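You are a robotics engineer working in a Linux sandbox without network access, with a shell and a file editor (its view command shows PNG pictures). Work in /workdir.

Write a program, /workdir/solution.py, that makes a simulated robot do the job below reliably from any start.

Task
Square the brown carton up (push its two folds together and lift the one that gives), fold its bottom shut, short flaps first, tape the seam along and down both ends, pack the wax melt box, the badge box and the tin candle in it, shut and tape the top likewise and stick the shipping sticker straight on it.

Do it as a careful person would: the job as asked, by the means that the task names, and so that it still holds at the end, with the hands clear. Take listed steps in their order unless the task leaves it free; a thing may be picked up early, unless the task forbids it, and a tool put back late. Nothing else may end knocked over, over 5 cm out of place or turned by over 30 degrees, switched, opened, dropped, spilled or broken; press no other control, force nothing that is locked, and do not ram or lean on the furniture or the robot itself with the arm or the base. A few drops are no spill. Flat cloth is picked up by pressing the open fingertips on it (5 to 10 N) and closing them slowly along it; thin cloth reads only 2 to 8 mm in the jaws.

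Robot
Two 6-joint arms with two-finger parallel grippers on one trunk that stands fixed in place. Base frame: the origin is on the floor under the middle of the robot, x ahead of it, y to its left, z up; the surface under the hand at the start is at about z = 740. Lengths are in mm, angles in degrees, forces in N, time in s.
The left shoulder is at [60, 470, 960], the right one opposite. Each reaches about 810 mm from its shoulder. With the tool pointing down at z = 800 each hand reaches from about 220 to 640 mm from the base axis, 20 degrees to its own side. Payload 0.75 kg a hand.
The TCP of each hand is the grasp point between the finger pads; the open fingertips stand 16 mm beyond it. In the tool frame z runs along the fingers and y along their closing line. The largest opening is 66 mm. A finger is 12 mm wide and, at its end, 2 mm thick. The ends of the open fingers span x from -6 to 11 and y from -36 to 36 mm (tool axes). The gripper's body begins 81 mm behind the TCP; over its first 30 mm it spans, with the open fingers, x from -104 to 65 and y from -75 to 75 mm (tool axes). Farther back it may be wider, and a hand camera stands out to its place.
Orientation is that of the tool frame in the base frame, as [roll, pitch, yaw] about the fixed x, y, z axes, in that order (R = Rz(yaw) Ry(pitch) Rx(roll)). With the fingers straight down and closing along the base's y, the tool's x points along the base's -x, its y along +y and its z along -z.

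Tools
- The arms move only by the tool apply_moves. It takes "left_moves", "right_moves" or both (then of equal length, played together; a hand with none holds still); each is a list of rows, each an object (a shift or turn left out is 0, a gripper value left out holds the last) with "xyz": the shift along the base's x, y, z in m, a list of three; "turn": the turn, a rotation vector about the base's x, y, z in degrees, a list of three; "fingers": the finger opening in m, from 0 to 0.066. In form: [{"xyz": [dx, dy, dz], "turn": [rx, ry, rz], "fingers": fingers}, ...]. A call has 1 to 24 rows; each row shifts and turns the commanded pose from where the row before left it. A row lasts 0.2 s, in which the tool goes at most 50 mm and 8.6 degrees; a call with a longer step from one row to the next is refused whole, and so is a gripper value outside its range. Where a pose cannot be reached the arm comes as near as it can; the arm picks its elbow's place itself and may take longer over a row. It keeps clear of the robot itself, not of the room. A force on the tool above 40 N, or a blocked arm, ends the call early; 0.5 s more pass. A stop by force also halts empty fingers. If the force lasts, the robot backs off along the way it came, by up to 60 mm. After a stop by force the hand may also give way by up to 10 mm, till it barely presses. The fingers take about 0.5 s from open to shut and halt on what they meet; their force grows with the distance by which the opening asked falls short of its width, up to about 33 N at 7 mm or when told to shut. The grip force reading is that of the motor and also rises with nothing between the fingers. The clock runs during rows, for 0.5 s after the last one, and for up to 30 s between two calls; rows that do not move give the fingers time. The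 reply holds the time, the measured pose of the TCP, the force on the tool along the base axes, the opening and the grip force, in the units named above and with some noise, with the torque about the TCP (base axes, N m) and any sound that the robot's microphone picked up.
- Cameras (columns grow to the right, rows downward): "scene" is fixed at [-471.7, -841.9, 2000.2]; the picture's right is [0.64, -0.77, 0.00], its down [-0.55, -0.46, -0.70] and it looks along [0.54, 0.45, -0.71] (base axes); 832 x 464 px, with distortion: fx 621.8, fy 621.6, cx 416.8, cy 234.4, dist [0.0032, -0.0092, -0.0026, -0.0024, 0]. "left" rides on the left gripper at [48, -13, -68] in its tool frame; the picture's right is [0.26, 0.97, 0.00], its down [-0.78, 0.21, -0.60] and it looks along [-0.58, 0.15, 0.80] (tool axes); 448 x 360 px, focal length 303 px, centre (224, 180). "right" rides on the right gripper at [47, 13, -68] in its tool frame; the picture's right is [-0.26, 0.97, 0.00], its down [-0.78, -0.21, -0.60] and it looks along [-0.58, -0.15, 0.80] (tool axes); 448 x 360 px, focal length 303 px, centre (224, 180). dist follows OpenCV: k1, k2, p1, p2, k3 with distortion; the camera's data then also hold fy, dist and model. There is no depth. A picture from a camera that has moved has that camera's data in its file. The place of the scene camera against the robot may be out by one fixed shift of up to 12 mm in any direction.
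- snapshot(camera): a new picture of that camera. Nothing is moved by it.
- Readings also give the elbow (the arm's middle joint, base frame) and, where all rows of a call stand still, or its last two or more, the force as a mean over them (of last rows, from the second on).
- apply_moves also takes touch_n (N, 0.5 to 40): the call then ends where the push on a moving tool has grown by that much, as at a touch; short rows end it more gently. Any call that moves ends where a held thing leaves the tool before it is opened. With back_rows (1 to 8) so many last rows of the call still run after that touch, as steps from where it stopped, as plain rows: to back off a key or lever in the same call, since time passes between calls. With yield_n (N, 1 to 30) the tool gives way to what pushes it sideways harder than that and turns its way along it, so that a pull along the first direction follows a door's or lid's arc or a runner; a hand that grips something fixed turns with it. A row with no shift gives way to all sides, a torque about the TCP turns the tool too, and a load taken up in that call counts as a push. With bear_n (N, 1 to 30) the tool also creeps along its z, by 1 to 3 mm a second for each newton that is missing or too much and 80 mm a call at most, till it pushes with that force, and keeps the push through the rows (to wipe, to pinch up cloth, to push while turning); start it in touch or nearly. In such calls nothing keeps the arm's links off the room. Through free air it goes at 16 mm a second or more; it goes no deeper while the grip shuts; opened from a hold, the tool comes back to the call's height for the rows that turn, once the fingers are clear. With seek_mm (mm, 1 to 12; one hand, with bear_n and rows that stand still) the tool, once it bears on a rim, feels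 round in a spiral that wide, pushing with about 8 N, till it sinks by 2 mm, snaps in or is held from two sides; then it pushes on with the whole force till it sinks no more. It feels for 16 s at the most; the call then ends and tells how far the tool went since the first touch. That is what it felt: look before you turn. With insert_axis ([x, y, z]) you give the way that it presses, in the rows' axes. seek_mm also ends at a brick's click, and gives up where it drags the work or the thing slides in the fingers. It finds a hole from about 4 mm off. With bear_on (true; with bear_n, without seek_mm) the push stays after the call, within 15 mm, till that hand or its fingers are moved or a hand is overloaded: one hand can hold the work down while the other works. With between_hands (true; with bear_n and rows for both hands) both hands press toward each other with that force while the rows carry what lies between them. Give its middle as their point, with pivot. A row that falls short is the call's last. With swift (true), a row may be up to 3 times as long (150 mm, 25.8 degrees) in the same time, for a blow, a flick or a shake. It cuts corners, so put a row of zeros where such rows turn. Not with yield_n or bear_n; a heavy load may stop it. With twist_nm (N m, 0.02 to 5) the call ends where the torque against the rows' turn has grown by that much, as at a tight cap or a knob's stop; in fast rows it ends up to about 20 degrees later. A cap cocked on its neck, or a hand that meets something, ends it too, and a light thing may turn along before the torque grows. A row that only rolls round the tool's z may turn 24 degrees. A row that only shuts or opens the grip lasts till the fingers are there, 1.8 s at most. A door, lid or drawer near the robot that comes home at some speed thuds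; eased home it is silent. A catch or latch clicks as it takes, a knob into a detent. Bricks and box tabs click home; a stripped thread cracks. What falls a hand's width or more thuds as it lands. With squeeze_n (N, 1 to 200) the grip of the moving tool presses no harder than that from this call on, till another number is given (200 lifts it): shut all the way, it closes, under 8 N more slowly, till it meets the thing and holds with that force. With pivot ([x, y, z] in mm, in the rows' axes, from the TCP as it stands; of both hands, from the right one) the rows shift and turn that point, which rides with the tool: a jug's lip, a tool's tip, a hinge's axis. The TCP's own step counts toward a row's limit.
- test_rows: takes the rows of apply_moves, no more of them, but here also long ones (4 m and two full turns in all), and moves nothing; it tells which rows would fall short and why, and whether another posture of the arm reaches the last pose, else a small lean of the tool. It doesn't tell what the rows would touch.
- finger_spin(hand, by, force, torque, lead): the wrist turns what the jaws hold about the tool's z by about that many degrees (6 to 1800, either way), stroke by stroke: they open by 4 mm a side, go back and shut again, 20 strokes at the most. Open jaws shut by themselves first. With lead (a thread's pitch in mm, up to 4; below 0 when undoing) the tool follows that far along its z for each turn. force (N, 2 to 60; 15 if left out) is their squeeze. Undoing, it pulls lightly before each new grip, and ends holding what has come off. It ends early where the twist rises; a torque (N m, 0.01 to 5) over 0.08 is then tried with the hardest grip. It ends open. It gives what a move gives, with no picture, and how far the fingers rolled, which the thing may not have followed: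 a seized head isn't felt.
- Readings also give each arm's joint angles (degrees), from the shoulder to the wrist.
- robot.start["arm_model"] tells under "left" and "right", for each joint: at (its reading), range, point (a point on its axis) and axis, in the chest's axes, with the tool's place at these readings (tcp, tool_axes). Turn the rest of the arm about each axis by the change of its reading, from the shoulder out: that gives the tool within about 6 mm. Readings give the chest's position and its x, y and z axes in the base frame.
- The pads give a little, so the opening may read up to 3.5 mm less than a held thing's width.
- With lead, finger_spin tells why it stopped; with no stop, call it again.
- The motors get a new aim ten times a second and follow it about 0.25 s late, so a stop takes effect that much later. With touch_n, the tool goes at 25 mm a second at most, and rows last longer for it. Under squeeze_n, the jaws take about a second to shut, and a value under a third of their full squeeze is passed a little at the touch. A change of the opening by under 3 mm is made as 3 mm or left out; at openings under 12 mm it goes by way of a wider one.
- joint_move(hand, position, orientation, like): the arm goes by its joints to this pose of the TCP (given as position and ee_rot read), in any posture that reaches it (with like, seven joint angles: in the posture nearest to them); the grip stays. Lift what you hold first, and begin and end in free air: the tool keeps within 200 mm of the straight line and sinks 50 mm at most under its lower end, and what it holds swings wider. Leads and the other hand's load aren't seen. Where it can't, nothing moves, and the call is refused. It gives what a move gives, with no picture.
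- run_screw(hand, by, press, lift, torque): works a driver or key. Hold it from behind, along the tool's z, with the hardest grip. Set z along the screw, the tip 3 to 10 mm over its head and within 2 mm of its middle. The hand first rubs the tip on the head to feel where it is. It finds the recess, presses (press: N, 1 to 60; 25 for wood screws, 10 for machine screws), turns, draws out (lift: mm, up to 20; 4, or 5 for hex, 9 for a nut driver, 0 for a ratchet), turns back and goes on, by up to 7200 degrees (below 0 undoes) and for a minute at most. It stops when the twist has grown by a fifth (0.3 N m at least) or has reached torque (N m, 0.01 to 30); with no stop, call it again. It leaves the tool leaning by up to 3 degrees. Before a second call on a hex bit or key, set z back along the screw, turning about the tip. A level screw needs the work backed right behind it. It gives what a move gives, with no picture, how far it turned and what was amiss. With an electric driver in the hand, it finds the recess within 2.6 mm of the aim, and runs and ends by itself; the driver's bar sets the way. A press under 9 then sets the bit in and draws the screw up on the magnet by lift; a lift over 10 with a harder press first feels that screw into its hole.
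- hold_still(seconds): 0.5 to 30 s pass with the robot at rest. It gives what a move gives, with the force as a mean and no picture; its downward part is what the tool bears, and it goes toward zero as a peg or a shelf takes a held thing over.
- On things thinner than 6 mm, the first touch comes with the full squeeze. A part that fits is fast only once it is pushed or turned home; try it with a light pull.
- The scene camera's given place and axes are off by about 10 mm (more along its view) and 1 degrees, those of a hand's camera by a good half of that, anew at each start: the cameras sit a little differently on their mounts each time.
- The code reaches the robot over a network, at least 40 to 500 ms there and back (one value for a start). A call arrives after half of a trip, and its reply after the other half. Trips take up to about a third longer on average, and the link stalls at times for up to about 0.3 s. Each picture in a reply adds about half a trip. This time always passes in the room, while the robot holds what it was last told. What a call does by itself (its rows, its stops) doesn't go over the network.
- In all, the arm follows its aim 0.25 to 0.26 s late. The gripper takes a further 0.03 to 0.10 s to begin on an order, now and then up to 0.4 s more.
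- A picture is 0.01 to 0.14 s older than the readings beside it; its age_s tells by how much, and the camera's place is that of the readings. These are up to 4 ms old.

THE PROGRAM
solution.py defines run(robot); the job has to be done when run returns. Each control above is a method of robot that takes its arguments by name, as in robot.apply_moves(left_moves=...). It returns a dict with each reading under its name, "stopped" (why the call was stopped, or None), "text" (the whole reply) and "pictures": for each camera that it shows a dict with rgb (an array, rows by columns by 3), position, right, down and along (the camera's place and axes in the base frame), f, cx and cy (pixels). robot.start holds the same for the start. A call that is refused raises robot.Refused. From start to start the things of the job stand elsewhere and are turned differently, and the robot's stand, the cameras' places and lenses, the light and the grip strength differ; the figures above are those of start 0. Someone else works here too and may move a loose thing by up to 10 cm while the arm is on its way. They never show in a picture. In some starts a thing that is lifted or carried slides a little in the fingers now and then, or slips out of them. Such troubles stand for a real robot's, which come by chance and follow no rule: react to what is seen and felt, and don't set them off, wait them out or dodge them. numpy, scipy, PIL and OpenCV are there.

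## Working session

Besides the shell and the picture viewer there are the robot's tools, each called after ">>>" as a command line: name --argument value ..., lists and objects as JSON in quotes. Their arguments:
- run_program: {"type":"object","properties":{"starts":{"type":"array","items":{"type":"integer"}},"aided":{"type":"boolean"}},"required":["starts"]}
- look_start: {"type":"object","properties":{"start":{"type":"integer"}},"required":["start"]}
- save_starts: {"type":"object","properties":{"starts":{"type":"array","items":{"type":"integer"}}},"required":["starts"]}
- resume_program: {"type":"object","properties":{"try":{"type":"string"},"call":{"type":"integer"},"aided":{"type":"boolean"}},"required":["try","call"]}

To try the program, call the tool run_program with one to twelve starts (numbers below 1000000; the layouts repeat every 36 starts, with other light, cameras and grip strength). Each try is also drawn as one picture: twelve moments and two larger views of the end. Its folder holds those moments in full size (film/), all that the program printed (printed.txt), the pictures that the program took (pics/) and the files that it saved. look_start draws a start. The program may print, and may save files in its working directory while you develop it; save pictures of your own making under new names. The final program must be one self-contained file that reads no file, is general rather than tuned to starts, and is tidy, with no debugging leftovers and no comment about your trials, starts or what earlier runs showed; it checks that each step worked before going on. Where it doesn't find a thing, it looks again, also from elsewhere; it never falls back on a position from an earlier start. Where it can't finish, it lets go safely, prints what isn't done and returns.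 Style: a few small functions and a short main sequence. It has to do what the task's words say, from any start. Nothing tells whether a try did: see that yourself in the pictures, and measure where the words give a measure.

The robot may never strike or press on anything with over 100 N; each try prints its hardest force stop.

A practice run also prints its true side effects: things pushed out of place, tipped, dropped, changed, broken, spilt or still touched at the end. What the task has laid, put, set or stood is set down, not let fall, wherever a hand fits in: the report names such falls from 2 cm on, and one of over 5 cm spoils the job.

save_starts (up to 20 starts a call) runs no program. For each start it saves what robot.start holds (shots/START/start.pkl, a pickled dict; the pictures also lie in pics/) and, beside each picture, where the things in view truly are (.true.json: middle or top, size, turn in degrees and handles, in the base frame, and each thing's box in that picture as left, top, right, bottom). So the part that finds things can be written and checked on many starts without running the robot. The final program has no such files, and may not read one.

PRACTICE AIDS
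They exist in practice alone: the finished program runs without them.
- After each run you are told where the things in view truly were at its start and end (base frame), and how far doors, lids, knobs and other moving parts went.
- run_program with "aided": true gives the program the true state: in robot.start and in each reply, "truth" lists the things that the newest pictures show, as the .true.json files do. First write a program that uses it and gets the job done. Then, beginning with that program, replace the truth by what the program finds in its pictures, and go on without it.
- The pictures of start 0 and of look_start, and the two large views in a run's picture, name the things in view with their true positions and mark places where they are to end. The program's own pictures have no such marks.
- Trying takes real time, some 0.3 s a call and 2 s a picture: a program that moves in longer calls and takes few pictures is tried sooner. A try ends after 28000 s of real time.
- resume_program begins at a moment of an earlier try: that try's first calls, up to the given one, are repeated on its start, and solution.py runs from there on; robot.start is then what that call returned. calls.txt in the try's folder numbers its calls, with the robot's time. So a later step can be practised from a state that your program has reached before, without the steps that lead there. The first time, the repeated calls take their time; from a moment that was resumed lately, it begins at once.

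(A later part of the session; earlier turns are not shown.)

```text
truly, at the start (base frame, mm): brown carton middle [461.0, -68.0, 742.0], turned -76.0 degrees; wax melt box middle [445.0, 143.0, 756.0], turned -171.0 degrees; brown carton inside top [418.0, -79.0, 818.0], turned -76.0 degrees; badge box middle [283.0, 162.0, 754.0], turned 177.0 degrees; tin candle middle [361.0, 276.0, 758.0], turned 168.0 degrees; shipping sticker middle [569.0, 183.0, 815.0], turned -88.0 degrees; brown carton left bottom flap middle [371.0, -60.0, 748.0], turned to 0.0 degrees (shut 90.0, open 0.0); brown carton front bottom flap middle [375.0, -90.0, 742.0], turned to 0.0 degrees (shut 90.0, open 0.0); brown carton left wall middle [453.0, -39.0, 748.0], turned to 2.0 degrees (shut 90.0, open 0.0); brown carton back bottom flap middle [412.0, -235.0, 751.0], turned to 0.0 degrees (shut 90.0, open 0.0); brown carton right bottom flap middle [423.0, -264.0, 744.0], turned to -0.0 degrees (shut 90.0, open 0.0); brown carton back wall middle [498.0, -214.0, 751.0], turned to 178.0 degrees (shut 90.0, open 0.0); brown carton left top flap middle [536.0, -18.0, 748.0], turned to 0.0 degrees (shut 90.0, open 0.0); brown carton front top flap middle [547.0, -47.0, 742.0], turned to 0.0 degrees (shut 90.0, open 0.0); brown carton right wall middle [505.0, -243.0, 744.0], turned to 2.0 degrees (shut 90.0, open 0.0); brown carton back top flap middle [584.0, -192.0, 751.0], turned to 0.0 degrees (shut 90.0, open 0.0)
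truly, at the end (base frame, mm): brown carton middle [251.0, -99.0, 792.0], turned 119.0 degrees; wax melt box middle [338.0, -102.0, 765.0], turned -62.0 degrees; brown carton inside top [318.0, -62.0, 748.0], turned 119.0 degrees; badge box middle [292.0, -18.0, 762.0], turned -58.0 degrees; tin candle middle [314.0, -59.0, 795.0], turned 14.0 degrees; shipping sticker middle [569.0, 183.0, 815.0], turned -88.0 degrees; brown carton right top flap middle [265.0, 34.0, 878.0], turned to 0.5 degrees (shut 90.0, open 0.0); brown carton left top flap middle [368.0, -152.0, 878.0], turned to 0.0 degrees (shut 90.0, open 0.0); brown carton right wall middle [265.0, 35.0, 793.0], turned to 87.4 degrees (shut 90.0, open 0.0); brown carton left wall middle [368.0, -152.0, 793.0], turned to 87.4 degrees (shut 90.0, open 0.0); brown carton front top flap middle [230.0, -110.0, 873.0], turned to -38.3 degrees (shut 90.0, open 0.0); brown carton back top flap middle [404.0, -7.0, 873.0], turned to -40.2 degrees (shut 90.0, open 0.0); brown carton right bottom flap middle [285.0, 2.0, 746.0], turned to 89.9 degrees (shut 90.0, open 0.0); brown carton back wall middle [382.0, -19.0, 793.0], turned to 92.6 degrees (shut 90.0, open 0.0); brown carton left bottom flap middle [349.0, -120.0, 746.0], turned to 89.9 degrees (shut 90.0, open 0.0); brown carton back bottom flap middle [349.0, -37.0, 742.0], turned to 90.2 degrees (shut 90.0, open 0.0)
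truly, parts that move: brown carton left bottom flap turns from 90 (shut) to 0 (open) degrees: 0 at the start, 0 to 146.2 on the way, 89.9 at the end; brown carton front bottom flap turns from 90 (shut) to 0 (open) degrees: 0 at the start, -3.5 to 90 on the way, 89.8 at the end; brown carton left wall turns from 90 (shut) to 0 (open) degrees: 2 at the start, 2 to 135 on the way, 87.4 at the end; brown carton back bottom flap turns from 90 (shut) to 0 (open) degrees: 0 at the start, -3.9 to 90.3 on the way, 90.2 at the end; brown carton right bottom flap turns from 90 (shut) to 0 (open) degrees: -0 at the start, -0 to 143.7 on the way, 89.9 at the end; brown carton back wall turns from 90 (shut) to 0 (open) degrees: 178 at the start, 45 to 178 on the way, 92.6 at the end; brown carton left top flap turns from 90 (shut) to 0 (open) degrees: 0 at the start, 0 to 0 on the way, 0 at the end; brown carton front top flap turns from 90 (shut) to 0 (open) degrees: 0 at the start, -66.9 to 4.9 on the way, -38.3 at the end
FAILED tape_bottom
CAPPED shut_top

start 21: the program ran to its end; ended at 1341 s after 721 calls; force stops 0; side effects: none; picture: runs/096_start21/film.png
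truly, at the start (base frame, mm): wax melt box middle [357.0, 160.0, 756.0], turned 4.0 degrees; brown carton inside top [367.0, -80.0, 818.0], turned -104.0 degrees; badge box middle [247.0, 280.0, 754.0], turned -140.0 degrees; tin candle middle [345.0, 321.0, 758.0], turned 31.0 degrees; shipping sticker middle [501.0, 209.0, 815.0], turned -89.0 degrees; label feeder middle [527.0, 209.0, 777.0], turned -89.0 degrees; brown carton left bottom flap middle [335.0, -41.0, 748.0], turned to 0.0 degrees (shut 90.0, open 0.0); brown carton front bottom flap middle [324.0, -69.0, 742.0], turned to 0.0 degrees (shut 90.0, open 0.0); brown carton back bottom flap middle [288.0, -215.0, 751.0], turned to 0.0 degrees (shut 90.0, open 0.0); brown carton left wall middle [417.0, -61.0, 748.0], turned to 2.0 degrees (shut 90.0, open 0.0); brown carton right bottom flap middle [284.0, -245.0, 744.0], turned to -0.0 degrees (shut 90.0, open 0.0); brown carton back wall middle [374.0, -236.0, 751.0], turned to 178.0 degrees (shut 90.0, open 0.0); brown carton right wall middle [366.0, -266.0, 744.0], turned to 2.0 degrees (shut 90.0, open 0.0); brown carton left top flap middle [500.0, -82.0, 748.0], turned to 0.0 degrees (shut 90.0, open 0.0); brown carton front top flap middle [496.0, -112.0, 742.0], turned to 0.0 degrees (shut 90.0, open 0.0); brown carton back top flap middle [460.0, -258.0, 751.0], turned to 0.0 degrees (shut 90.0, open 0.0)
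truly, at the end (base frame, mm): brown carton middle [370.0, -175.0, 792.0], turned 176.0 degrees; shipping sticker middle [387.0, -71.0, 846.0], turned -94.0 degrees; red tape gun middle [409.0, -457.0, 769.0], turned 5.0 degrees; brown carton front top flap middle [372.0, -137.0, 843.0], turned to 90.2 degrees (shut 90.0, open 0.0); label feeder middle [527.0, 209.0, 777.0], turned -89.0 degrees; brown carton back top flap middle [373.0, -60.0, 843.0], turned to 90.3 degrees (shut 90.0, open 0.0); brown carton back wall middle [376.0, -22.0, 792.0], turned to 91.8 degrees (shut 90.0, open 0.0); brown carton left top flap middle [441.0, -104.0, 839.0], turned to 90.0 degrees (shut 90.0, open 0.0); brown carton right top flap middle [304.0, -93.0, 839.0], turned to 90.0 degrees (shut 90.0, open 0.0); brown carton left wall middle [479.0, -106.0, 792.0], turned to 88.2 degrees (shut 90.0, open 0.0); brown carton right wall middle [266.0, -91.0, 792.0], turned to 88.2 degrees (shut 90.0, open 0.0)
truly, parts that move: brown carton left bottom flap turns from 90 (shut) to 0 (open) degrees: 0 at the start, 0 to 144.5 on the way, 89.7 at the end; brown carton front bottom flap turns from 90 (shut) to 0 (open) degrees: 0 at the start, -0.5 to 90.2 on the way, 90 at the end; brown carton back bottom flap turns from 90 (shut) to 0 (open) degrees: 0 at the start, -11.4 to 90.3 on the way, 90 at the end; brown carton left wall turns from 90 (shut) to 0 (open) degrees: 2 at the start, 2 to 133 on the way, 88.2 at the end; brown carton right bottom flap turns from 90 (shut) to 0 (open) degrees: -0 at the start, -0 to 146.2 on the way, 89.7 at the end; brown carton back wall turns from 90 (shut) to 0 (open) degrees: 178 at the start, 47 to 178 on the way, 91.8 at the end; brown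 carton right wall turns from 90 (shut) to 0 (open) degrees: 2 at the start, 2 to 133 on the way, 88.2 at the end; brown carton left top flap turns from 90 (shut) to 0 (open) degrees: 0 at the start, 0 to 141.1 on the way, 90 at the end

start 22: the program ran to its end; ended at 1710 s after 1014 calls; force stops 0; side effects: none; picture: runs/096_start22/film.png
truly, at the start (base frame, mm): brown carton middle [405.0, -162.0, 742.0], turned -55.0 degrees; wax melt box middle [566.0, 31.0, 756.0], turned 176.0 degrees; brown carton inside top [369.0, -188.0, 818.0], turned -55.0 degrees; badge box middle [317.0, 110.0, 754.0], turned 61.0 degrees; tin candle middle [335.0, -1.0, 758.0], turned -80.0 degrees; shipping sticker middle [452.0, 213.0, 815.0], turned -75.0 degrees; brown carton left bottom flap middle [318.0, -187.0, 748.0], turned to 0.0 degrees (shut 90.0, open 0.0); brown carton front bottom flap middle [333.0, -214.0, 742.0], turned to 0.0 degrees (shut 90.0, open 0.0); brown carton left wall middle [388.0, -138.0, 748.0], turned to 2.0 degrees (shut 90.0, open 0.0); brown carton back bottom flap middle [419.0, -336.0, 751.0], turned to 0.0 degrees (shut 90.0, open 0.0); brown carton back wall middle [492.0, -285.0, 751.0], turned to 178.0 degrees (shut 90.0, open 0.0); brown carton left top flap middle [457.0, -89.0, 748.0], turned to 0.0 degrees (shut 90.0, open 0.0); brown carton front top flap middle [478.0, -111.0, 742.0], turned to 0.0 degrees (shut 90.0, open 0.0); brown carton back top flap middle [564.0, -233.0, 751.0], turned to 0.0 degrees (shut 90.0, open 0.0); label feeder middle [477.0, 220.0, 777.0], turned -75.0 degrees; red tape gun middle [499.0, -502.0, 769.0], turned 3.0 degrees
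truly, at the end (base frame, mm): brown carton middle [386.0, -189.0, 792.0], turned -179.0 degrees; shipping sticker middle [393.0, -85.0, 845.0], turned -89.0 degrees; red tape gun middle [499.0, -503.0, 769.0], turned 4.0 degrees; label feeder middle [477.0, 220.0, 777.0], turned -75.0 degrees; brown carton front top flap middle [385.0, -151.0, 843.0], turned to 90.1 degrees (shut 90.0, open 0.0); brown carton back top flap middle [380.0, -74.0, 843.0], turned to 90.3 degrees (shut 90.0, open 0.0); brown carton back wall middle [379.0, -35.0, 792.0], turned to 91.3 degrees (shut 90.0, open 0.0); brown carton left top flap middle [451.0, -112.0, 839.0], turned to 90.0 degrees (shut 90.0, open 0.0); brown carton right top flap middle [314.0, -113.0, 839.0], turned to 90.0 degrees (shut 90.0, open 0.0); brown carton left wall middle [489.0, -110.0, 792.0], turned to 88.7 degrees (shut 90.0, open 0.0); brown carton right wall middle [276.0, -115.0, 792.0], turned to 88.7 degrees (shut 90.0, open 0.0); brown carton back bottom flap middle [380.0, -74.0, 742.0], turned to 90.0 degrees (shut 90.0, open 0.0); leaflet middle [800.0, -299.0, 873.0], turned -88.0 degrees
truly, parts that move: brown carton left bottom flap turns from 90 (shut) to 0 (open) degrees: 0 at the start, 0 to 143.8 on the way, 89.7 at the end; brown carton front bottom flap turns from 90 (shut) to 0 (open) degrees: 0 at the start, -0.9 to 90.3 on the way, 90 at the end; brown carton left wall turns from 90 (shut) to 0 (open) degrees: 2 at the start, 2 to 135 on the way, 88.7 at the end; brown carton back bottom flap turns from 90 (shut) to 0 (open) degrees: 0 at the start, -12.9 to 90.3 on the way, 90 at the end; brown carton back wall turns from 90 (shut) to 0 (open) degrees: 178 at the start, 45 to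 178 on the way, 91.3 at the end; brown carton left top flap turns from 90 (shut) to 0 (open) degrees: 0 at the start, 0 to 141 on the way, 90 at the end; brown carton front top flap turns from 90 (shut) to 0 (open) degrees: 0 at the start, -71.1 to 90.3 on the way, 90.1 at the end; brown carton back top flap turns from 90 (shut) to 0 (open) degrees: 0 at the start, -63.9 to 90.3 on the way, 90.3 at the end

start 25: the program ran to its end; ended at 1196 s after 767 calls; force stops 0; side effects: none; picture: runs/096_start25/film.png
truly, at the start (base frame, mm): wax melt box middle [332.0, 110.0, 756.0], turned -82.0 degrees; brown carton inside top [374.0, -97.0, 818.0], turned -126.0 degrees; badge box middle [319.0, 282.0, 754.0], turned 156.0 degrees; tin candle middle [435.0, 186.0, 758.0], turned -177.0 degrees; shipping sticker middle [551.0, 120.0, 815.0], turned -59.0 degrees; brown carton left bottom flap middle [359.0, -49.0, 748.0], turned to 0.0 degrees (shut 90.0, open 0.0); brown carton front bottom flap middle [338.0, -71.0, 742.0], turned to 0.0 degrees (shut 90.0, open 0.0); brown carton left wall middle [428.0, -99.0, 748.0], turned to 2.0 degrees (shut 90.0, open 0.0); brown carton back bottom flap middle [250.0, -192.0, 751.0], turned to 0.0 degrees (shut 90.0, open 0.0); brown carton back wall middle [321.0, -244.0, 751.0], turned to 178.0 degrees (shut 90.0, open 0.0); brown carton right bottom flap middle [235.0, -218.0, 744.0], turned to -0.0 degrees (shut 90.0, open 0.0); brown carton right wall middle [303.0, -269.0, 744.0], turned to 2.0 degrees (shut 90.0, open 0.0); brown carton left top flap middle [496.0, -150.0, 748.0], turned to 0.0 degrees (shut 90.0, open 0.0); brown carton front top flap middle [482.0, -176.0, 742.0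], turned to 0.0 degrees (shut 90.0, open 0.0); brown carton back top flap middle [393.0, -297.0, 751.0], turned to 0.0 degrees (shut 90.0, open 0.0); label feeder middle [573.0, 133.0, 777.0], turned -59.0 degrees
truly, at the end (base frame, mm): brown carton middle [368.0, -182.0, 792.0], turned 179.0 degrees; shipping sticker middle [385.0, -75.0, 845.0], turned -92.0 degrees; red tape gun middle [377.0, -551.0, 769.0], turned 30.0 degrees; brown carton back top flap middle [365.0, -67.0, 843.0], turned to 90.3 degrees (shut 90.0, open 0.0); brown carton front top flap middle [369.0, -144.0, 843.0], turned to 90.2 degrees (shut 90.0, open 0.0); brown carton back wall middle [366.0, -28.0, 792.0], turned to 91.7 degrees (shut 90.0, open 0.0); label feeder middle [573.0, 133.0, 777.0], turned -59.0 degrees; brown carton right top flap middle [298.0, -103.0, 839.0], turned to 90.0 degrees (shut 90.0, open 0.0); brown carton left top flap middle [436.0, -107.0, 839.0], turned to 90.0 degrees (shut 90.0, open 0.0); brown carton right wall middle [260.0, -104.0, 792.0], turned to 88.3 degrees (shut 90.0, open 0.0); brown carton left wall middle [474.0, -107.0, 792.0], turned to 88.3 degrees (shut 90.0, open 0.0)
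truly, parts that move: brown carton left bottom flap turns from 90 (shut) to 0 (open) degrees: 0 at the start, 0 to 144.2 on the way, 89.7 at the end; brown carton front bottom flap turns from 90 (shut) to 0 (open) degrees: 0 at the start, 0 to 90.3 on the way, 90 at the end; brown carton left wall turns from 90 (shut) to 0 (open) degrees: 2 at the start, 2 to 134.1 on the way, 88.3 at the end; brown carton back bottom flap turns from 90 (shut) to 0 (open) degrees: 0 at the start, -12.6 to 90.3 on the way, 90.1 at the end; brown carton back wall turns from 90 (shut) to 0 (open) degrees: 178 at the start, 45.9 to 178 on the way, 91.7 at the end; brown carton right bottom flap turns from 90 (shut) to 0 (open) degrees: -0 at the start, -0 to 146 on the way, 89.7 at the end; brown carton right wall turns from 90 (shut) to 0 (open) degrees: 2 at the start, 2 to 134.1 on the way, 88.3 at the end; brown carton left top flap turns from 90 (shut) to 0 (open) degrees: 0 at the start, 0 to 141.1 on the way, 90 at the end

start 26: the program ran to its end; ended at 1186 s after 716 calls; force stops 0; side effects: none; picture: runs/096_start26/film.png
truly, at the start (base frame, mm): brown carton middle [369.0, -143.0, 742.0], turned -75.0 degrees; wax melt box middle [387.0, 96.0, 756.0], turned 162.0 degrees; brown carton inside top [326.0, -155.0, 818.0], turned -75.0 degrees; badge box middle [396.0, 272.0, 754.0], turned -11.0 degrees; tin candle middle [272.0, 93.0, 758.0], turned -25.0 degrees; shipping sticker middle [528.0, 89.0, 815.0], turned -76.0 degrees; brown carton left wall middle [361.0, -114.0, 748.0], turned to 2.0 degrees (shut 90.0, open 0.0); brown carton left bottom flap middle [279.0, -137.0, 748.0], turned to 0.0 degrees (shut 90.0, open 0.0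); brown carton back wall middle [409.0, -288.0, 751.0], turned to 178.0 degrees (shut 90.0, open 0.0); brown carton front bottom flap middle [283.0, -167.0, 742.0], turned to 0.0 degrees (shut 90.0, open 0.0); brown carton left top flap middle [443.0, -92.0, 748.0], turned to 0.0 degrees (shut 90.0, open 0.0); brown carton front top flap middle [455.0, -120.0, 742.0], turned to 0.0 degrees (shut 90.0, open 0.0); brown carton back bottom flap middle [323.0, -311.0, 751.0], turned to 0.0 degrees (shut 90.0, open 0.0); brown carton back top flap middle [494.0, -265.0, 751.0], turned to 0.0 degrees (shut 90.0, open 0.0); brown carton right wall middle [417.0, -317.0, 744.0], turned to 2.0 degrees (shut 90.0, open 0.0); brown carton right bottom flap middle [335.0, -339.0, 744.0], turned to -0.0 degrees (shut 90.0, open 0.0)
truly, at the end (base frame, mm): brown carton middle [369.0, -180.0, 792.0], turned 178.0 degrees; shipping sticker middle [386.0, -71.0, 845.0], turned -92.0 degrees; red tape gun middle [543.0, -518.0, 769.0], turned -7.0 degrees; brown carton back top flap middle [369.0, -64.0, 843.0], turned to 90.3 degrees (shut 90.0, open 0.0); brown carton back wall middle [370.0, -26.0, 792.0], turned to 91.7 degrees (shut 90.0, open 0.0); label feeder middle [553.0, 95.0, 777.0], turned -76.0 degrees; brown carton right top flap middle [301.0, -100.0, 839.0], turned to 90.0 degrees (shut 90.0, open 0.0); brown carton front top flap middle [371.0, -142.0, 843.0], turned to 90.2 degrees (shut 90.0, open 0.0); brown carton left top flap middle [438.0, -106.0, 839.0], turned to 90.0 degrees (shut 90.0, open 0.0); brown carton right wall middle [263.0, -100.0, 792.0], turned to 88.3 degrees (shut 90.0, open 0.0); brown carton left wall middle [476.0, -106.0, 792.0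], turned to 88.3 degrees (shut 90.0, open 0.0)
truly, parts that move: brown carton left wall turns from 90 (shut) to 0 (open) degrees: 2 at the start, 2 to 133.2 on the way, 88.3 at the end; brown carton left bottom flap turns from 90 (shut) to 0 (open) degrees: 0 at the start, 0 to 144.9 on the way, 89.7 at the end; brown carton back wall turns from 90 (shut) to 0 (open) degrees: 178 at the start, 46.8 to 178 on the way, 91.7 at the end; brown carton front bottom flap turns from 90 (shut) to 0 (open) degrees: 0 at the start, 0 to 90.3 on the way, 90 at the end; brown carton left top flap turns from 90 (shut) to 0 (open) degrees: 0 at the start, 0 to 141 on the way, 90 at the end; brown carton front top flap turns from 90 (shut) to 0 (open) degrees: 0 at the start, -70.1 to 90.3 on the way, 90.2 at the end; brown carton back bottom flap turns from 90 (shut) to 0 (open) degrees: 0 at the start, -12.2 to 90.3 on the way, 90 at the end; brown carton back top flap turns from 90 (shut) to 0 (open) degrees: 0 at the start, -67 to 90.3 on the way, 90.3 at the end

start 27: the program ran to its end; ended at 1695 s after 990 calls; force stops 0; side effects: none; picture: runs/096_start27/film.png
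truly, at the start (base frame, mm): wax melt box middle [262.0, 236.0, 756.0], turned -93.0 degrees; brown carton inside top [322.0, -152.0, 818.0], turned -100.0 degrees; badge box middle [478.0, 195.0, 754.0], turned 6.0 degrees; tin candle middle [417.0, 88.0, 758.0], turned -112.0 degrees; shipping sticker middle [593.0, 62.0, 815.0], turned -93.0 degrees; brown carton left wall middle [371.0, -130.0, 748.0], turned to 2.0 degrees (shut 90.0, open 0.0); brown carton left top flap middle [455.0, -145.0, 748.0], turned to 0.0 degrees (shut 90.0, open 0.0); brown carton front top flap middle [454.0, -175.0, 742.0], turned to 0.0 degrees (shut 90.0, open 0.0); brown carton back wall middle [339.0, -307.0, 751.0], turned to 178.0 degrees (shut 90.0, open 0.0); brown carton left bottom flap middle [288.0, -115.0, 748.0], turned to 0.0 degrees (shut 90.0, open 0.0); brown carton front bottom flap middle [279.0, -144.0, 742.0], turned to 0.0 degrees (shut 90.0, open 0.0); brown carton back top flap middle [427.0, -323.0, 751.0], turned to 0.0 degrees (shut 90.0, open 0.0); brown carton back bottom flap middle [252.0, -291.0, 751.0], turned to 0.0 degrees (shut 90.0, open 0.0); brown carton right wall middle [334.0, -337.0, 744.0], turned to 2.0 degrees (shut 90.0, open 0.0); brown carton right top flap middle [418.0, -352.0, 744.0], turned to -0.0 degrees (shut 90.0, open 0.0); brown carton right bottom flap middle [251.0, -322.0, 744.0], turned to -0.0 degrees (shut 90.0, open 0.0)
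truly, at the end (base frame, mm): brown carton middle [355.0, -228.0, 792.0], turned 174.0 degrees; shipping sticker middle [376.0, -121.0, 845.0], turned -97.0 degrees; red tape gun middle [494.0, -519.0, 769.0], turned 1.0 degrees; brown carton front top flap middle [359.0, -190.0, 843.0], turned to 90.2 degrees (shut 90.0, open 0.0); brown carton left top flap middle [429.0, -160.0, 839.0], turned to 90.0 degrees (shut 90.0, open 0.0); brown carton left wall middle [468.0, -163.0, 792.0], turned to 88.2 degrees (shut 90.0, open 0.0); brown carton right top flap middle [293.0, -143.0, 839.0], turned to 90.0 degrees (shut 90.0, open 0.0); brown carton back top flap middle [363.0, -113.0, 843.0], turned to 90.3 degrees (shut 90.0, open 0.0); brown carton back wall middle [367.0, -75.0, 792.0], turned to 91.8 degrees (shut 90.0, open 0.0); brown carton right wall middle [255.0, -140.0, 792.0], turned to 88.2 degrees (shut 90.0, open 0.0); label feeder middle [618.0, 60.0, 777.0], turned -94.0 degrees
truly, parts that move: brown carton left wall turns from 90 (shut) to 0 (open) degrees: 2 at the start, 2 to 133.3 on the way, 88.2 at the end; brown carton left top flap turns from 90 (shut) to 0 (open) degrees: 0 at the start, 0 to 141.2 on the way, 90 at the end; brown carton front top flap turns from 90 (shut) to 0 (open) degrees: 0 at the start, -70.7 to 90.3 on the way, 90.2 at the end; brown carton back wall turns from 90 (shut) to 0 (open) degrees: 178 at the start, 46.7 to 178 on the way, 91.8 at the end; brown carton left bottom flap turns from 90 (shut) to 0 (open) degrees: 0 at the start, 0 to 144.6 on the way, 89.7 at the end; brown carton front bottom flap turns from 90 (shut) to 0 (open) degrees: 0 at the start, 0 to 90.3 on the way, 90 at the end; brown carton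 back top flap turns from 90 (shut) to 0 (open) degrees: 0 at the start, -66 to 90.3 on the way, 90.3 at the end; brown carton back bottom flap turns from 90 (shut) to 0 (open) degrees: 0 at the start, -12.3 to 90.3 on the way, 90 at the end
```

```bash
cd /workdir; wc -l src/p*.py; for s in 1 19 14 22 27; do echo "--- $s"; grep -E 'TROUBLE|EXCEPTION|taped|==== (end|FAIL|CAP)' runs/096_start$s/log.txt | cut -c1-110 | uniq -c; done
```

```text
  161 src/p1_geometry.py
  298 src/p2_arms.py
  123 src/p3_vision.py
  291 src/p4_things.py
  163 src/p5_job.py
  131 src/p6_goods.py
  273 src/p7_carton.py
  325 src/p8_tape.py
  154 src/p8b_label.py
   39 src/p9_main.py
 1958 total
--- 1
      1   ## taped False
      1   ## taped True
      4   ## taped False
      1   ## TROUBLE the right arm cannot follow its path
      1   ## taped False
      1   ## TROUBLE the right arm cannot follow its path
      1   ## taped False
      1   ## TROUBLE the right arm cannot follow its path
      1   ## taped False
      1   ## TROUBLE the right arm cannot follow its path
      1   ## taped False
      1   ## TROUBLE the right arm cannot follow its path
      1   ## taped False
      1   ## TROUBLE the right arm cannot follow its path
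      1   ## taped False
      2   ## TROUBLE the right arm cannot follow its path
      1 ==== FAILED Traceback (most recent call last):
      6   ## TROUBLE the right arm cannot follow its path
      1 ==== FAILED Traceback (most recent call last):
      1 ==== end call 850 real 2815 sim 1357.1
--- 19
      1   ## taped False
      1   ## TROUBLE a move was stopped: stopped in row 5 (right hand): the held thing left the tool; the commanded po
      1   ## taped False
      1   ## TROUBLE a move was stopped: stopped in row 18 (right hand): the held thing left the tool; the commanded p
      1   ## taped False
      1   ## TROUBLE a move was stopped: stopped in row 8 (right hand): the held thing left the tool; the commanded po
      1   ## taped False
     11   ## TROUBLE the right arm cannot follow its path
      1   ## taped False
     11   ## TROUBLE the right arm cannot follow its path
      1   ## taped False
     11   ## TROUBLE the right arm cannot follow its path
      1   ## taped False
     11   ## TROUBLE the right arm cannot follow its path
      1   ## taped False
     11   ## TROUBLE the right arm cannot follow its path
      1   ## taped False
     11   ## TROUBLE the right arm cannot follow its path
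      1   ## taped False
     12   ## TROUBLE the right arm cannot follow its path
      1 ==== FAILED Traceback (most recent call last):
      1   ## TROUBLE the carton has been moved
      1 ==== CAPPED
--- 14
      1   ## TROUBLE a move was stopped: stopped in row 3 (left hand): the force on the tool changed by as much as was
      1   ## taped False
      1   ## taped True
      5   ## taped False
      1   ## taped True
      1 ==== end call 1177 real 4228 sim 1850.0
--- 22
      1   ## taped False
      1   ## taped True
      5   ## taped False
      1   ## taped True
      1 ==== end call 1012 real 3916 sim 1709.3
--- 27
      3   ## taped False
      1   ## taped True
      3   ## taped False
      1   ## taped True
      1 ==== end call 990 real 3812 sim 1694.4
```

```bash
cd /workdir; cat src/p8_tape.py
```

```text
# ---------------------------------------------------------------- the tape gun

GUN_PARKING = on_table(420, -650, 5, 29)
GUN_TURNING = GUN_PARKING.carry(Pose(-40 * X, rotation(180 * Y)))
GUN_GRASP = Pose(vec(-53, -17, -20), frame(leaning(X, 13), -X))
GUN_HANDLE, GUN_HUB = block(vec(-90, -17, 2), (128, 19, 27)), drum(vec(37, 10, 25), 35.5, 2)
GUN_FACES = {0: [GUN_HUB, GUN_HANDLE],
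             180: [block(vec(-99, -17, 7), (106, 19, 27)), GUN_HUB[GUN_HUB[:, 1] > 26] - vec(4, 1, 46)]}
GUN_ON_EDGE = [block(vec(-130, 0, -30), (106, 28, 22)), drum(ZERO, 53.5, 50) @ rotation(90 * X)]
ROLLER = vec(141.5, -50.5, 0)
GUN_OUTLINE = np.vstack([drum(ROLLER - UP, 12.5, 56), drum(vec(33, 9, -1), 53.5, 56),
                         [(-45, -32, -29), (-45, 22, -29), (-152, -17, -15)]])
SWIVEL = 6
# The fingers' place along the parked gun, their height, and the hand's lean towards its handle.
TURNING_OVER = [(70, 0, 0), (35, 120, -8), (-10, 280, -25), (-25, 280, 45),
                (-45, 190, 40), (-85, 100, 28), (-110, 0, 13)]
# The roller's height over the top, and the gun's pitch.
UP_THE_FAR_END = [(-46, 83), (-39, 82), (-32, 81), (-25, 79), (-18, 78), (-12, 77), (-7, 76)]
DOWN_THE_NEAR_END = (-18, -23, -28, -33, -38, -43)
# The roller's place along the seam and over the top, the gun's pitch, the push forwards and upwards, and the twist.
ONTO_THE_TOP = [(122, -7, 76, -3), (120.5, 0, 74, -3), (120.5, 7, 72, -3, -1), (114, 15, 68, -1.5, -.5), (96, 15, 66),
                (93, 13, 66, 0, -7), (85, 13, 66, 0, -11), (74, 12, 66, 0, -11, -2), (62, 12, 65, 0, -11, -4)]
ALONG_THE_SEAM = [(40, 12, 60, 0, -11, -6), (10, 12, 54, 0, -10, -8), (-20, 12, 48, 0, -9, -9), (-50, 12, 42, 0, -8, -10),
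                  (-80, 12, 38, 0, -7, -10), (-94, 12, 35, 0, -7, -10), (-104, 12, 33, 0, -7, -10),
                  (-108, 14, 32, 0, -2), (-118, 14, 28), (-128, 6, 24), (-128, -8, 22)]


def grasp_gun(job, grasp, way):
    """Takes the lying gun by its handle, in a posture that can follow the way."""
    rig, arm, gun, before = job.rig, job.rig.right, job.gun, job.gun.pose
    rig.enter({arm: [before.carry(grasp).moved(130 * UP).opened(OPEN), *way]})
    if gun.locate([rig.view(arm), rig.view()], same_face=True) and before.steps_to(gun.pose, 25, 10) > 1:
        raise Trouble("the tape gun has been moved")
    grasp = gun.pose.carry(grasp).opened(46)
    rig.go(arm, grasp.moved(50 * UP), free=True)
    rig.go(arm, grasp, step=15, touch_n=18)
    rig.take_hold(arm, 20)


def release_gun(job, place):
    rig, arm = job.rig, job.rig.right
    rig.grip(arm, 46)
    rig.go(arm, arm.goal.moved(110 * UP))
    rig.leave(arm)
    job.gun.pose = place


def handle_grasp(along, slant, tilt=0, side=-1):
    axes = rotation(tilt * X) @ frame(leaning(X, slant), side * X)
    return Pose(vec(along, -17, 0) + TIP * axes[:, 2], axes)


def topple_gun(job):
    """For a gun that has come to stand on its edge: a push at the top of its roll lays it flat."""
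    rig, arm, obstacles = job.rig, job.rig.right, job.obstacles()
    gun = Thing("tape gun", ("red",), (306, 50, 114), 360, {0: GUN_ON_EDGE}, sure=.2, also=("tape",))
    job.find(gun)

    def path_with(way, lean, side):
        axes = rotation(lean * Y) @ frame(-UP, side * Y)
        return [gun.pose.carry(Pose(vec(0, way * across, up), axes)).opened(OPEN)
                for across, up in ((-65, 130), (-65, 28), (35, 28), (35, 130))]

    def score(path):
        fallen = 1.4 * path[2].p - .4 * path[1].p - 55 * UP
        return min(leeway(arm, path, obstacles, path[1:3]), gap(obstacles, [block(fallen, (110, 110, 58))]),
                   fallen[0] - rig.table_front - 30)

    first = 1 if gun.pose.R[:, 1] @ (GUN_PARKING.p - gun.pose.p) > 0 else -1
    path = choose(itertools.starmap(path_with, itertools.product((first, -first), (0, 20, -20), (1, -1))), score, 8)
    rig.enter({arm: path})
    rig.go(arm, *path[1:], step=15, touch_n=18)
    rig.leave(arm)


def turn_gun_over(job):
    """For a gun on its wrong face: lifted by its handle's end, it swivels to hang, and is swung over and laid down."""
    rig, arm = job.rig, job.rig.right
    path = arm.easiest([GUN_PARKING.carry(handle_grasp(along, -lean, 0, side)).moved(height * UP)
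                        for along, height, lean in TURNING_OVER] for side in (1, -1))
    grasp_gun(job, GUN_TURNING.inverse().carry(path[0]), path)
    rig.go(arm, *path[1:], step=20, turn=6)
    release_gun(job, GUN_PARKING)


def slide_gun(job, place):
    """Slides the gun to the place; one that has fallen may need another grasp, two goes, or to be turned over."""
    try:
        job.find(job.gun, sweeps=1)
    except Trouble:
        return topple_gun(job)
    arm, start = job.rig.right, job.gun.pose
    wrong_face = bool(start.R[2, 2] < 0)
    place = GUN_TURNING if wrong_face else place
    if start.steps_to(place, 25, 12) == 1:
        return turn_gun_over(job) if wrong_face else True
    grasps = [GUN_GRASP][wrong_face:] + [handle_grasp(-85, slant, tilt + 180 * wrong_face, side) for tilt in (0, 20, -20)
                                         for slant in (0, 20, -20, -45) for side in (-1, 1)]
    ends = [place, start.towards(place, .5), start._replace(p=(start.p + place.p) / 2)]

    def way(end, grasp):
        return [start.carry(grasp).moved(3 * UP), end.carry(grasp).moved(3 * UP), end.carry(grasp)]

    obstacles = job.obstacles()
    end, grasp = choose(itertools.product(ends, grasps), lambda option: leeway(arm, way(*option), obstacles, way(*option)), 8)
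    grasp_gun(job, grasp, way(end, grasp))
    job.rig.go(arm, *way(end, grasp), step=15, turn=4)
    release_gun(job, end)


def upright_gun(roller, u, pitch):
    axes = frame(np.cross(u, UP), slope(u, -pitch))
    return Pose(roller - axes @ ROLLER, axes)


def raising(lying):
    """The gun's way to upright. Its nose stays on the table, since carried level it would swivel in the fingers."""
    hand, way = lying.carry(GUN_GRASP).p, []
    for part in np.linspace(0, 1, 11):
        axes = lying.towards(upright_gun(ZERO, heading(-55), 80), part).R
        x, y, _ = hand + part * vec(76, 124, 0) - axes @ GUN_GRASP.p
        lift = np.interp(part, (0, .25, .6, 1), (0, 2, 2, 32))
        way.append(Pose(vec(x, y, TABLE + lift - (GUN_OUTLINE @ axes[2]).min()), axes))
    return way


def bear_gun(arm, hold):
    arm.tool, arm.centre, arm.weight = *placed(hold.inverse(), [ROLLER, vec(26, 0, 0)]), 4


def slipped(slide, swivel, twist=0):
    """The hand's pose on the gun, which always swivels a little under its weight."""
    return Pose(GUN_GRASP.p - slide * X, rotation(twist * UP) @ rotation(-swivel * Y) @ GUN_GRASP.R)


def see_hold(job):
    """Measures how the gun sits in the fingers, and makes sure that the carton has stayed."""
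    rig, hand = job.rig, job.rig.right.pose
    views = look(rig, rig.left, job.carton.at(-70, 110, 240), hand.p) + [rig.view()]
    (slide, swivel, *_), quality = fit(lambda n: placed(hand.moved(n[2:]).carry(slipped(*n[:2]).inverse()), [GUN_HANDLE]),
                                       (0, SWIVEL, 0, 0, 0), (8, 4, 3, 3, .5), views, job.gun.colours)
    job.check_carton(views[-1:])
    if quality < .25 or abs(slide) > 18 or abs(swivel - SWIVEL) > 10:
        raise Trouble("the tape gun has slipped in the fingers")
    return slide, swivel


def holding_paths(carton, lean):
    """The left hand first holds both long flaps down, then, out of the gun's way, only the carton."""
    back = heading(carton.angle + 150)
    across = Pose(carton.at(-40, 0, 4), frame(leaning(back, lean), back))
    aside = Pose(carton.at(-10, 58, 4), frame(leaning(carton.w, 50), -carton.w))
    return [across.moved(110 * UP + 70 * carton.w).opened(OPEN), across.moved(62 * UP),
            across.pushing(-8 * UP), across.pushing(-16 * UP),
            across, across.moved(30 * UP + 10 * carton.w), across.moved(40 * UP + 130 * carton.w), aside.moved(40 * UP),
            aside.pushing(-8 * UP), aside.pushing(-15 * UP)]


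def lowest_pitch(roller_height):
    """A low pitch keeps the blade off the near end and the twist on the grip small; the robot's platform limits it."""
    return 20 + .37 * max(0, 835 - roller_height)


class Roller:
    """The roller of the gun in the right hand. Tape that sticks under it is heard ripping off the roll.

    The handle gives way in the fingers under a few newtons, so the roller is pressed on by twisting the hand on it.
    """

    def __init__(self, job, slide, swivel):
        self.rig, self.arm, self.carton = job.rig, job.rig.right, job.carton
        self.slide, self.swivel, self.side, self.trim = slide, swivel, 0, 0

    def place(self, twist):
        gun = self.arm.pose.carry(slipped(self.slide, self.swivel, twist).inverse())
        return (gun.p + gun.R @ ROLLER - self.carton.at(0, 0, 0)) @ self.carton.pose.R

    def roll(self, along, height, pitch, forward=0, upward=0, twist=0):
        """Takes the roller there, with the gun in line with the seam as far as the wrist allows."""
        arm, carton, hold = self.arm, self.carton, slipped(self.slide, self.swivel, twist)
        point = carton.at(along, self.side + self.trim, height)
        poses = (upright_gun(point, heading(carton.angle + yaw), pitch).carry(hold) for yaw in range(15))
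        pose = choose(poses, lambda pose: arm.follow([pose], arm.q)[0], 5)
        bear_gun(arm, hold)
        self.rig.go(arm, pose.pushing(forward * carton.u + upward * UP), step=5, turn=3)
        self.trim = np.clip(self.trim + .6 * (self.side - self.place(twist)[1]), -12, 12)

    def roll_over_end(self, inward, steps):
        """Twists till the tape sticks, and rolls on; again to either side, if too little sticks. Gives the last step.

        The fingers' opening shows how much of the twist the grip has taken, and so where the roller meets the wall.
        At the near end the rest of it would lift the roller, so the hand goes lower by as much.
        """
        rig, arm, near, wall, rips = self.rig, self.arm, inward > 0, 124, 0
        for self.side, lower in zip(self.side + vec(0, -8, 8), near * vec(0, 8, 14)):
            way = np.array(steps[:1] * 5 + steps) + lower * vec(-1, .35)
            self.roll(-inward * (max(wall, 124) + 5), *way[0])
            rig.heard, twist, push, climb, taken = "", 0, 2.5, 0, [0, 2]
            for k, (height, pitch) in enumerate(way):
                if 2 <= k < 6 and "rip" in rig.heard:
                    continue
                more = 3 if k < 6 else 1.2
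                twist += more
                climb = np.clip(climb + 3 * near * max(0, more - (taken[-1] - taken[-2])), 0, 45 if near else 21)
                step = -inward * wall, height - climb, pitch + climb / 3, inward * push, 0, inward * twist
                self.roll(*step)
                taken.append(2 + 3.3 * (arm.opening - 21.7))
                along, _, up = self.place(inward * taken[-1])
                if near and along > -100:
                    break
                wall = np.clip(.4 * wall - .6 * inward * along, 112, 138)
                climb += .8 * (up - height)
                push = np.clip(push + .2 * inward * arm.lag @ self.carton.u, 2, 8)
            self.slide, self.swivel = self.slide + twist / 4, self.swivel + twist / 10  # the gun creeps in the fingers
            rips += rig.heard.count("rip")
            if rips > 1:
                break
        if not rips and not near:
            raise Trouble("the tape did not stick to the far end")
        return step

    def cut(self, along, height, pitch, *pressing):
        self.rig.heard = ""
        for tilted in np.arange(max(pitch, 32) + 6, 70, 6):
            if "snap" not in self.rig.heard:
                self.roll(along, height, tilted, *pressing)


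def run_gun(job, roller):
    """Rolls the tape up the far end, along the seam and down the near end, and tilts the gun there till it cuts."""
    rig, left, carton = job.rig, job.rig.left, job.carton
    holding = left.easiest(holding_paths(carton, lean) for lean in (40, 45, 50))
    rig.enter({left: holding})
    rig.go(left, holding[1], free=True)
    rig.go(left, *holding[2:4], step=8)
    roller.roll(136, *UP_THE_FAR_END[0])
    roller.roll_over_end(-1, UP_THE_FAR_END)
    for step in ONTO_THE_TOP:
        roller.roll(*step)
    rig.go(left, *holding[4:8], step=25)
    rig.go(left, *holding[8:], step=8)
    for step in ALONG_THE_SEAM:
        roller.roll(*step)
    roller.swivel *= 1.1
    near_end = [(height, lowest_pitch(carton.at(0, 0, height)[2])) for height in DOWN_THE_NEAR_END]
    roller.cut(*roller.roll_over_end(1, near_end))


def lay_gun_down(job, way, hold):
    """From anywhere on the carton, back along the way that it was raised."""
    rig, (left, right), carton = job.rig, job.rig.arms, job.carton
    roller = right.pose.p + right.pose.R @ right.tool
    if right.opening > 12 and abs((roller - carton.pose.p) @ carton.w) < 60:
        off = right.pose.moved(20 * unit(roller - carton.pose.p))
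        rig.strive(right, off, off.moved(max(0, carton.at(0, 0, 35)[2] - roller[2]) * UP), step=15)
        rig.back_off(left)
        way = way[:-1] + [upright_gun(carton.at(10, -170, 35), heading(carton.angle - 15), 65)]
    rig.retrace(right, [pose.carry(hold) for pose in way])
    right.drop_load()
    release_gun(job, way[0])


def shows_tape(views, points, across, normal, enough):
    """Whether each of the points of a face is redder, in some view of that face, than the card beside it."""
    def contrast(view):
        redness = layer(view, "redness")
        bands = [np.mean([sample(redness, view.project(points + (middle + off) * across), np.nan) for off in range(-5, 6)], axis=0)
                 for middle in (-10, 10, -46, 46)]
        return np.nan_to_num(np.minimum(*bands[:2]) - np.maximum(*bands[2:]))

    seen = [contrast(view) for view in views if unit(view.camera.p - points[0]) @ normal > .25]
    return np.max([np.zeros(len(points)), *seen], axis=0) > enough


def seam_is_taped(job, carton):
    return shows_tape(job.views, np.array([carton.at(along, 0, 0) for along in range(-91, 92, 14)]), carton.w, UP, .12)


def end_is_taped(job, arm, side, eye):
    carton = job.carton
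    points = np.array([carton.at(side * (HALF_LENGTH + 2), 0, -down) for down in (16, 26, 36)])
    views = job.views + look(job.rig, arm, carton.at(*eye), points[1])
    return shows_tape(views, points, carton.w, side * carton.u, .04).all()


def is_taped(job):
    """Whether the pictures show tape all along the seam and down both ends."""
    carton, (left, right) = job.carton, job.rig.arms
    return (min(carton.left, carton.right) > 80 and seam_is_taped(job, carton).all()
            and end_is_taped(job, left, -1, (-225, 70, 160)) and end_is_taped(job, right, 1, (205, -80, 165)))


def is_in_sealing_place(job, distance, turn):
    """Tells whether the carton stands where it can be sealed; if not, it is taken there."""
    carton = job.carton
    if any(carton.is_at(place, distance, turn) for place in SEALING_PLACES):
        return True
    if carton.right < 80:
        drag(job, SEALING_PLACES)
    else:
        clasp(job, job.clear_place(SEALING_PLACES, lambda place: carton.put(place).parts()))


def tape(job):
    rig, arm, carton = job.rig, job.rig.right, job.see_carton()
    if is_taped(job):
        return True
    if not is_in_sealing_place(job, 18, 5):
        return False
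    job.repeat(slide_gun, GUN_PARKING, tries=9)
    grasp_gun(job, GUN_GRASP, [pose.carry(GUN_GRASP) for pose in raising(job.gun.pose)[:2]])
    way = raising(job.gun.pose) + [upright_gun(carton.at(150, -170, -20), heading(carton.angle - 25), 83)]
    ready = upright_gun(carton.at(140, 0, -20), carton.u, 83)
    fresh, hold = slipped(0, SWIVEL), slipped(80, SWIVEL)  # till it is seen, it may have slid to the handle's end
    bear_gun(arm, fresh)
    try:
        rig.go(arm, *[pose.carry(fresh) for pose in [*way[1:], ready]], step=20, turn=5, free=True)
        roller = Roller(job, *see_hold(job))
        hold = slipped(roller.slide + 8, roller.swivel)
        job.expect(carton._replace(left=90, right=90, near=90, far=90))
        run_gun(job, roller)
    finally:
        lay_gun_down(job, way, hold)
```

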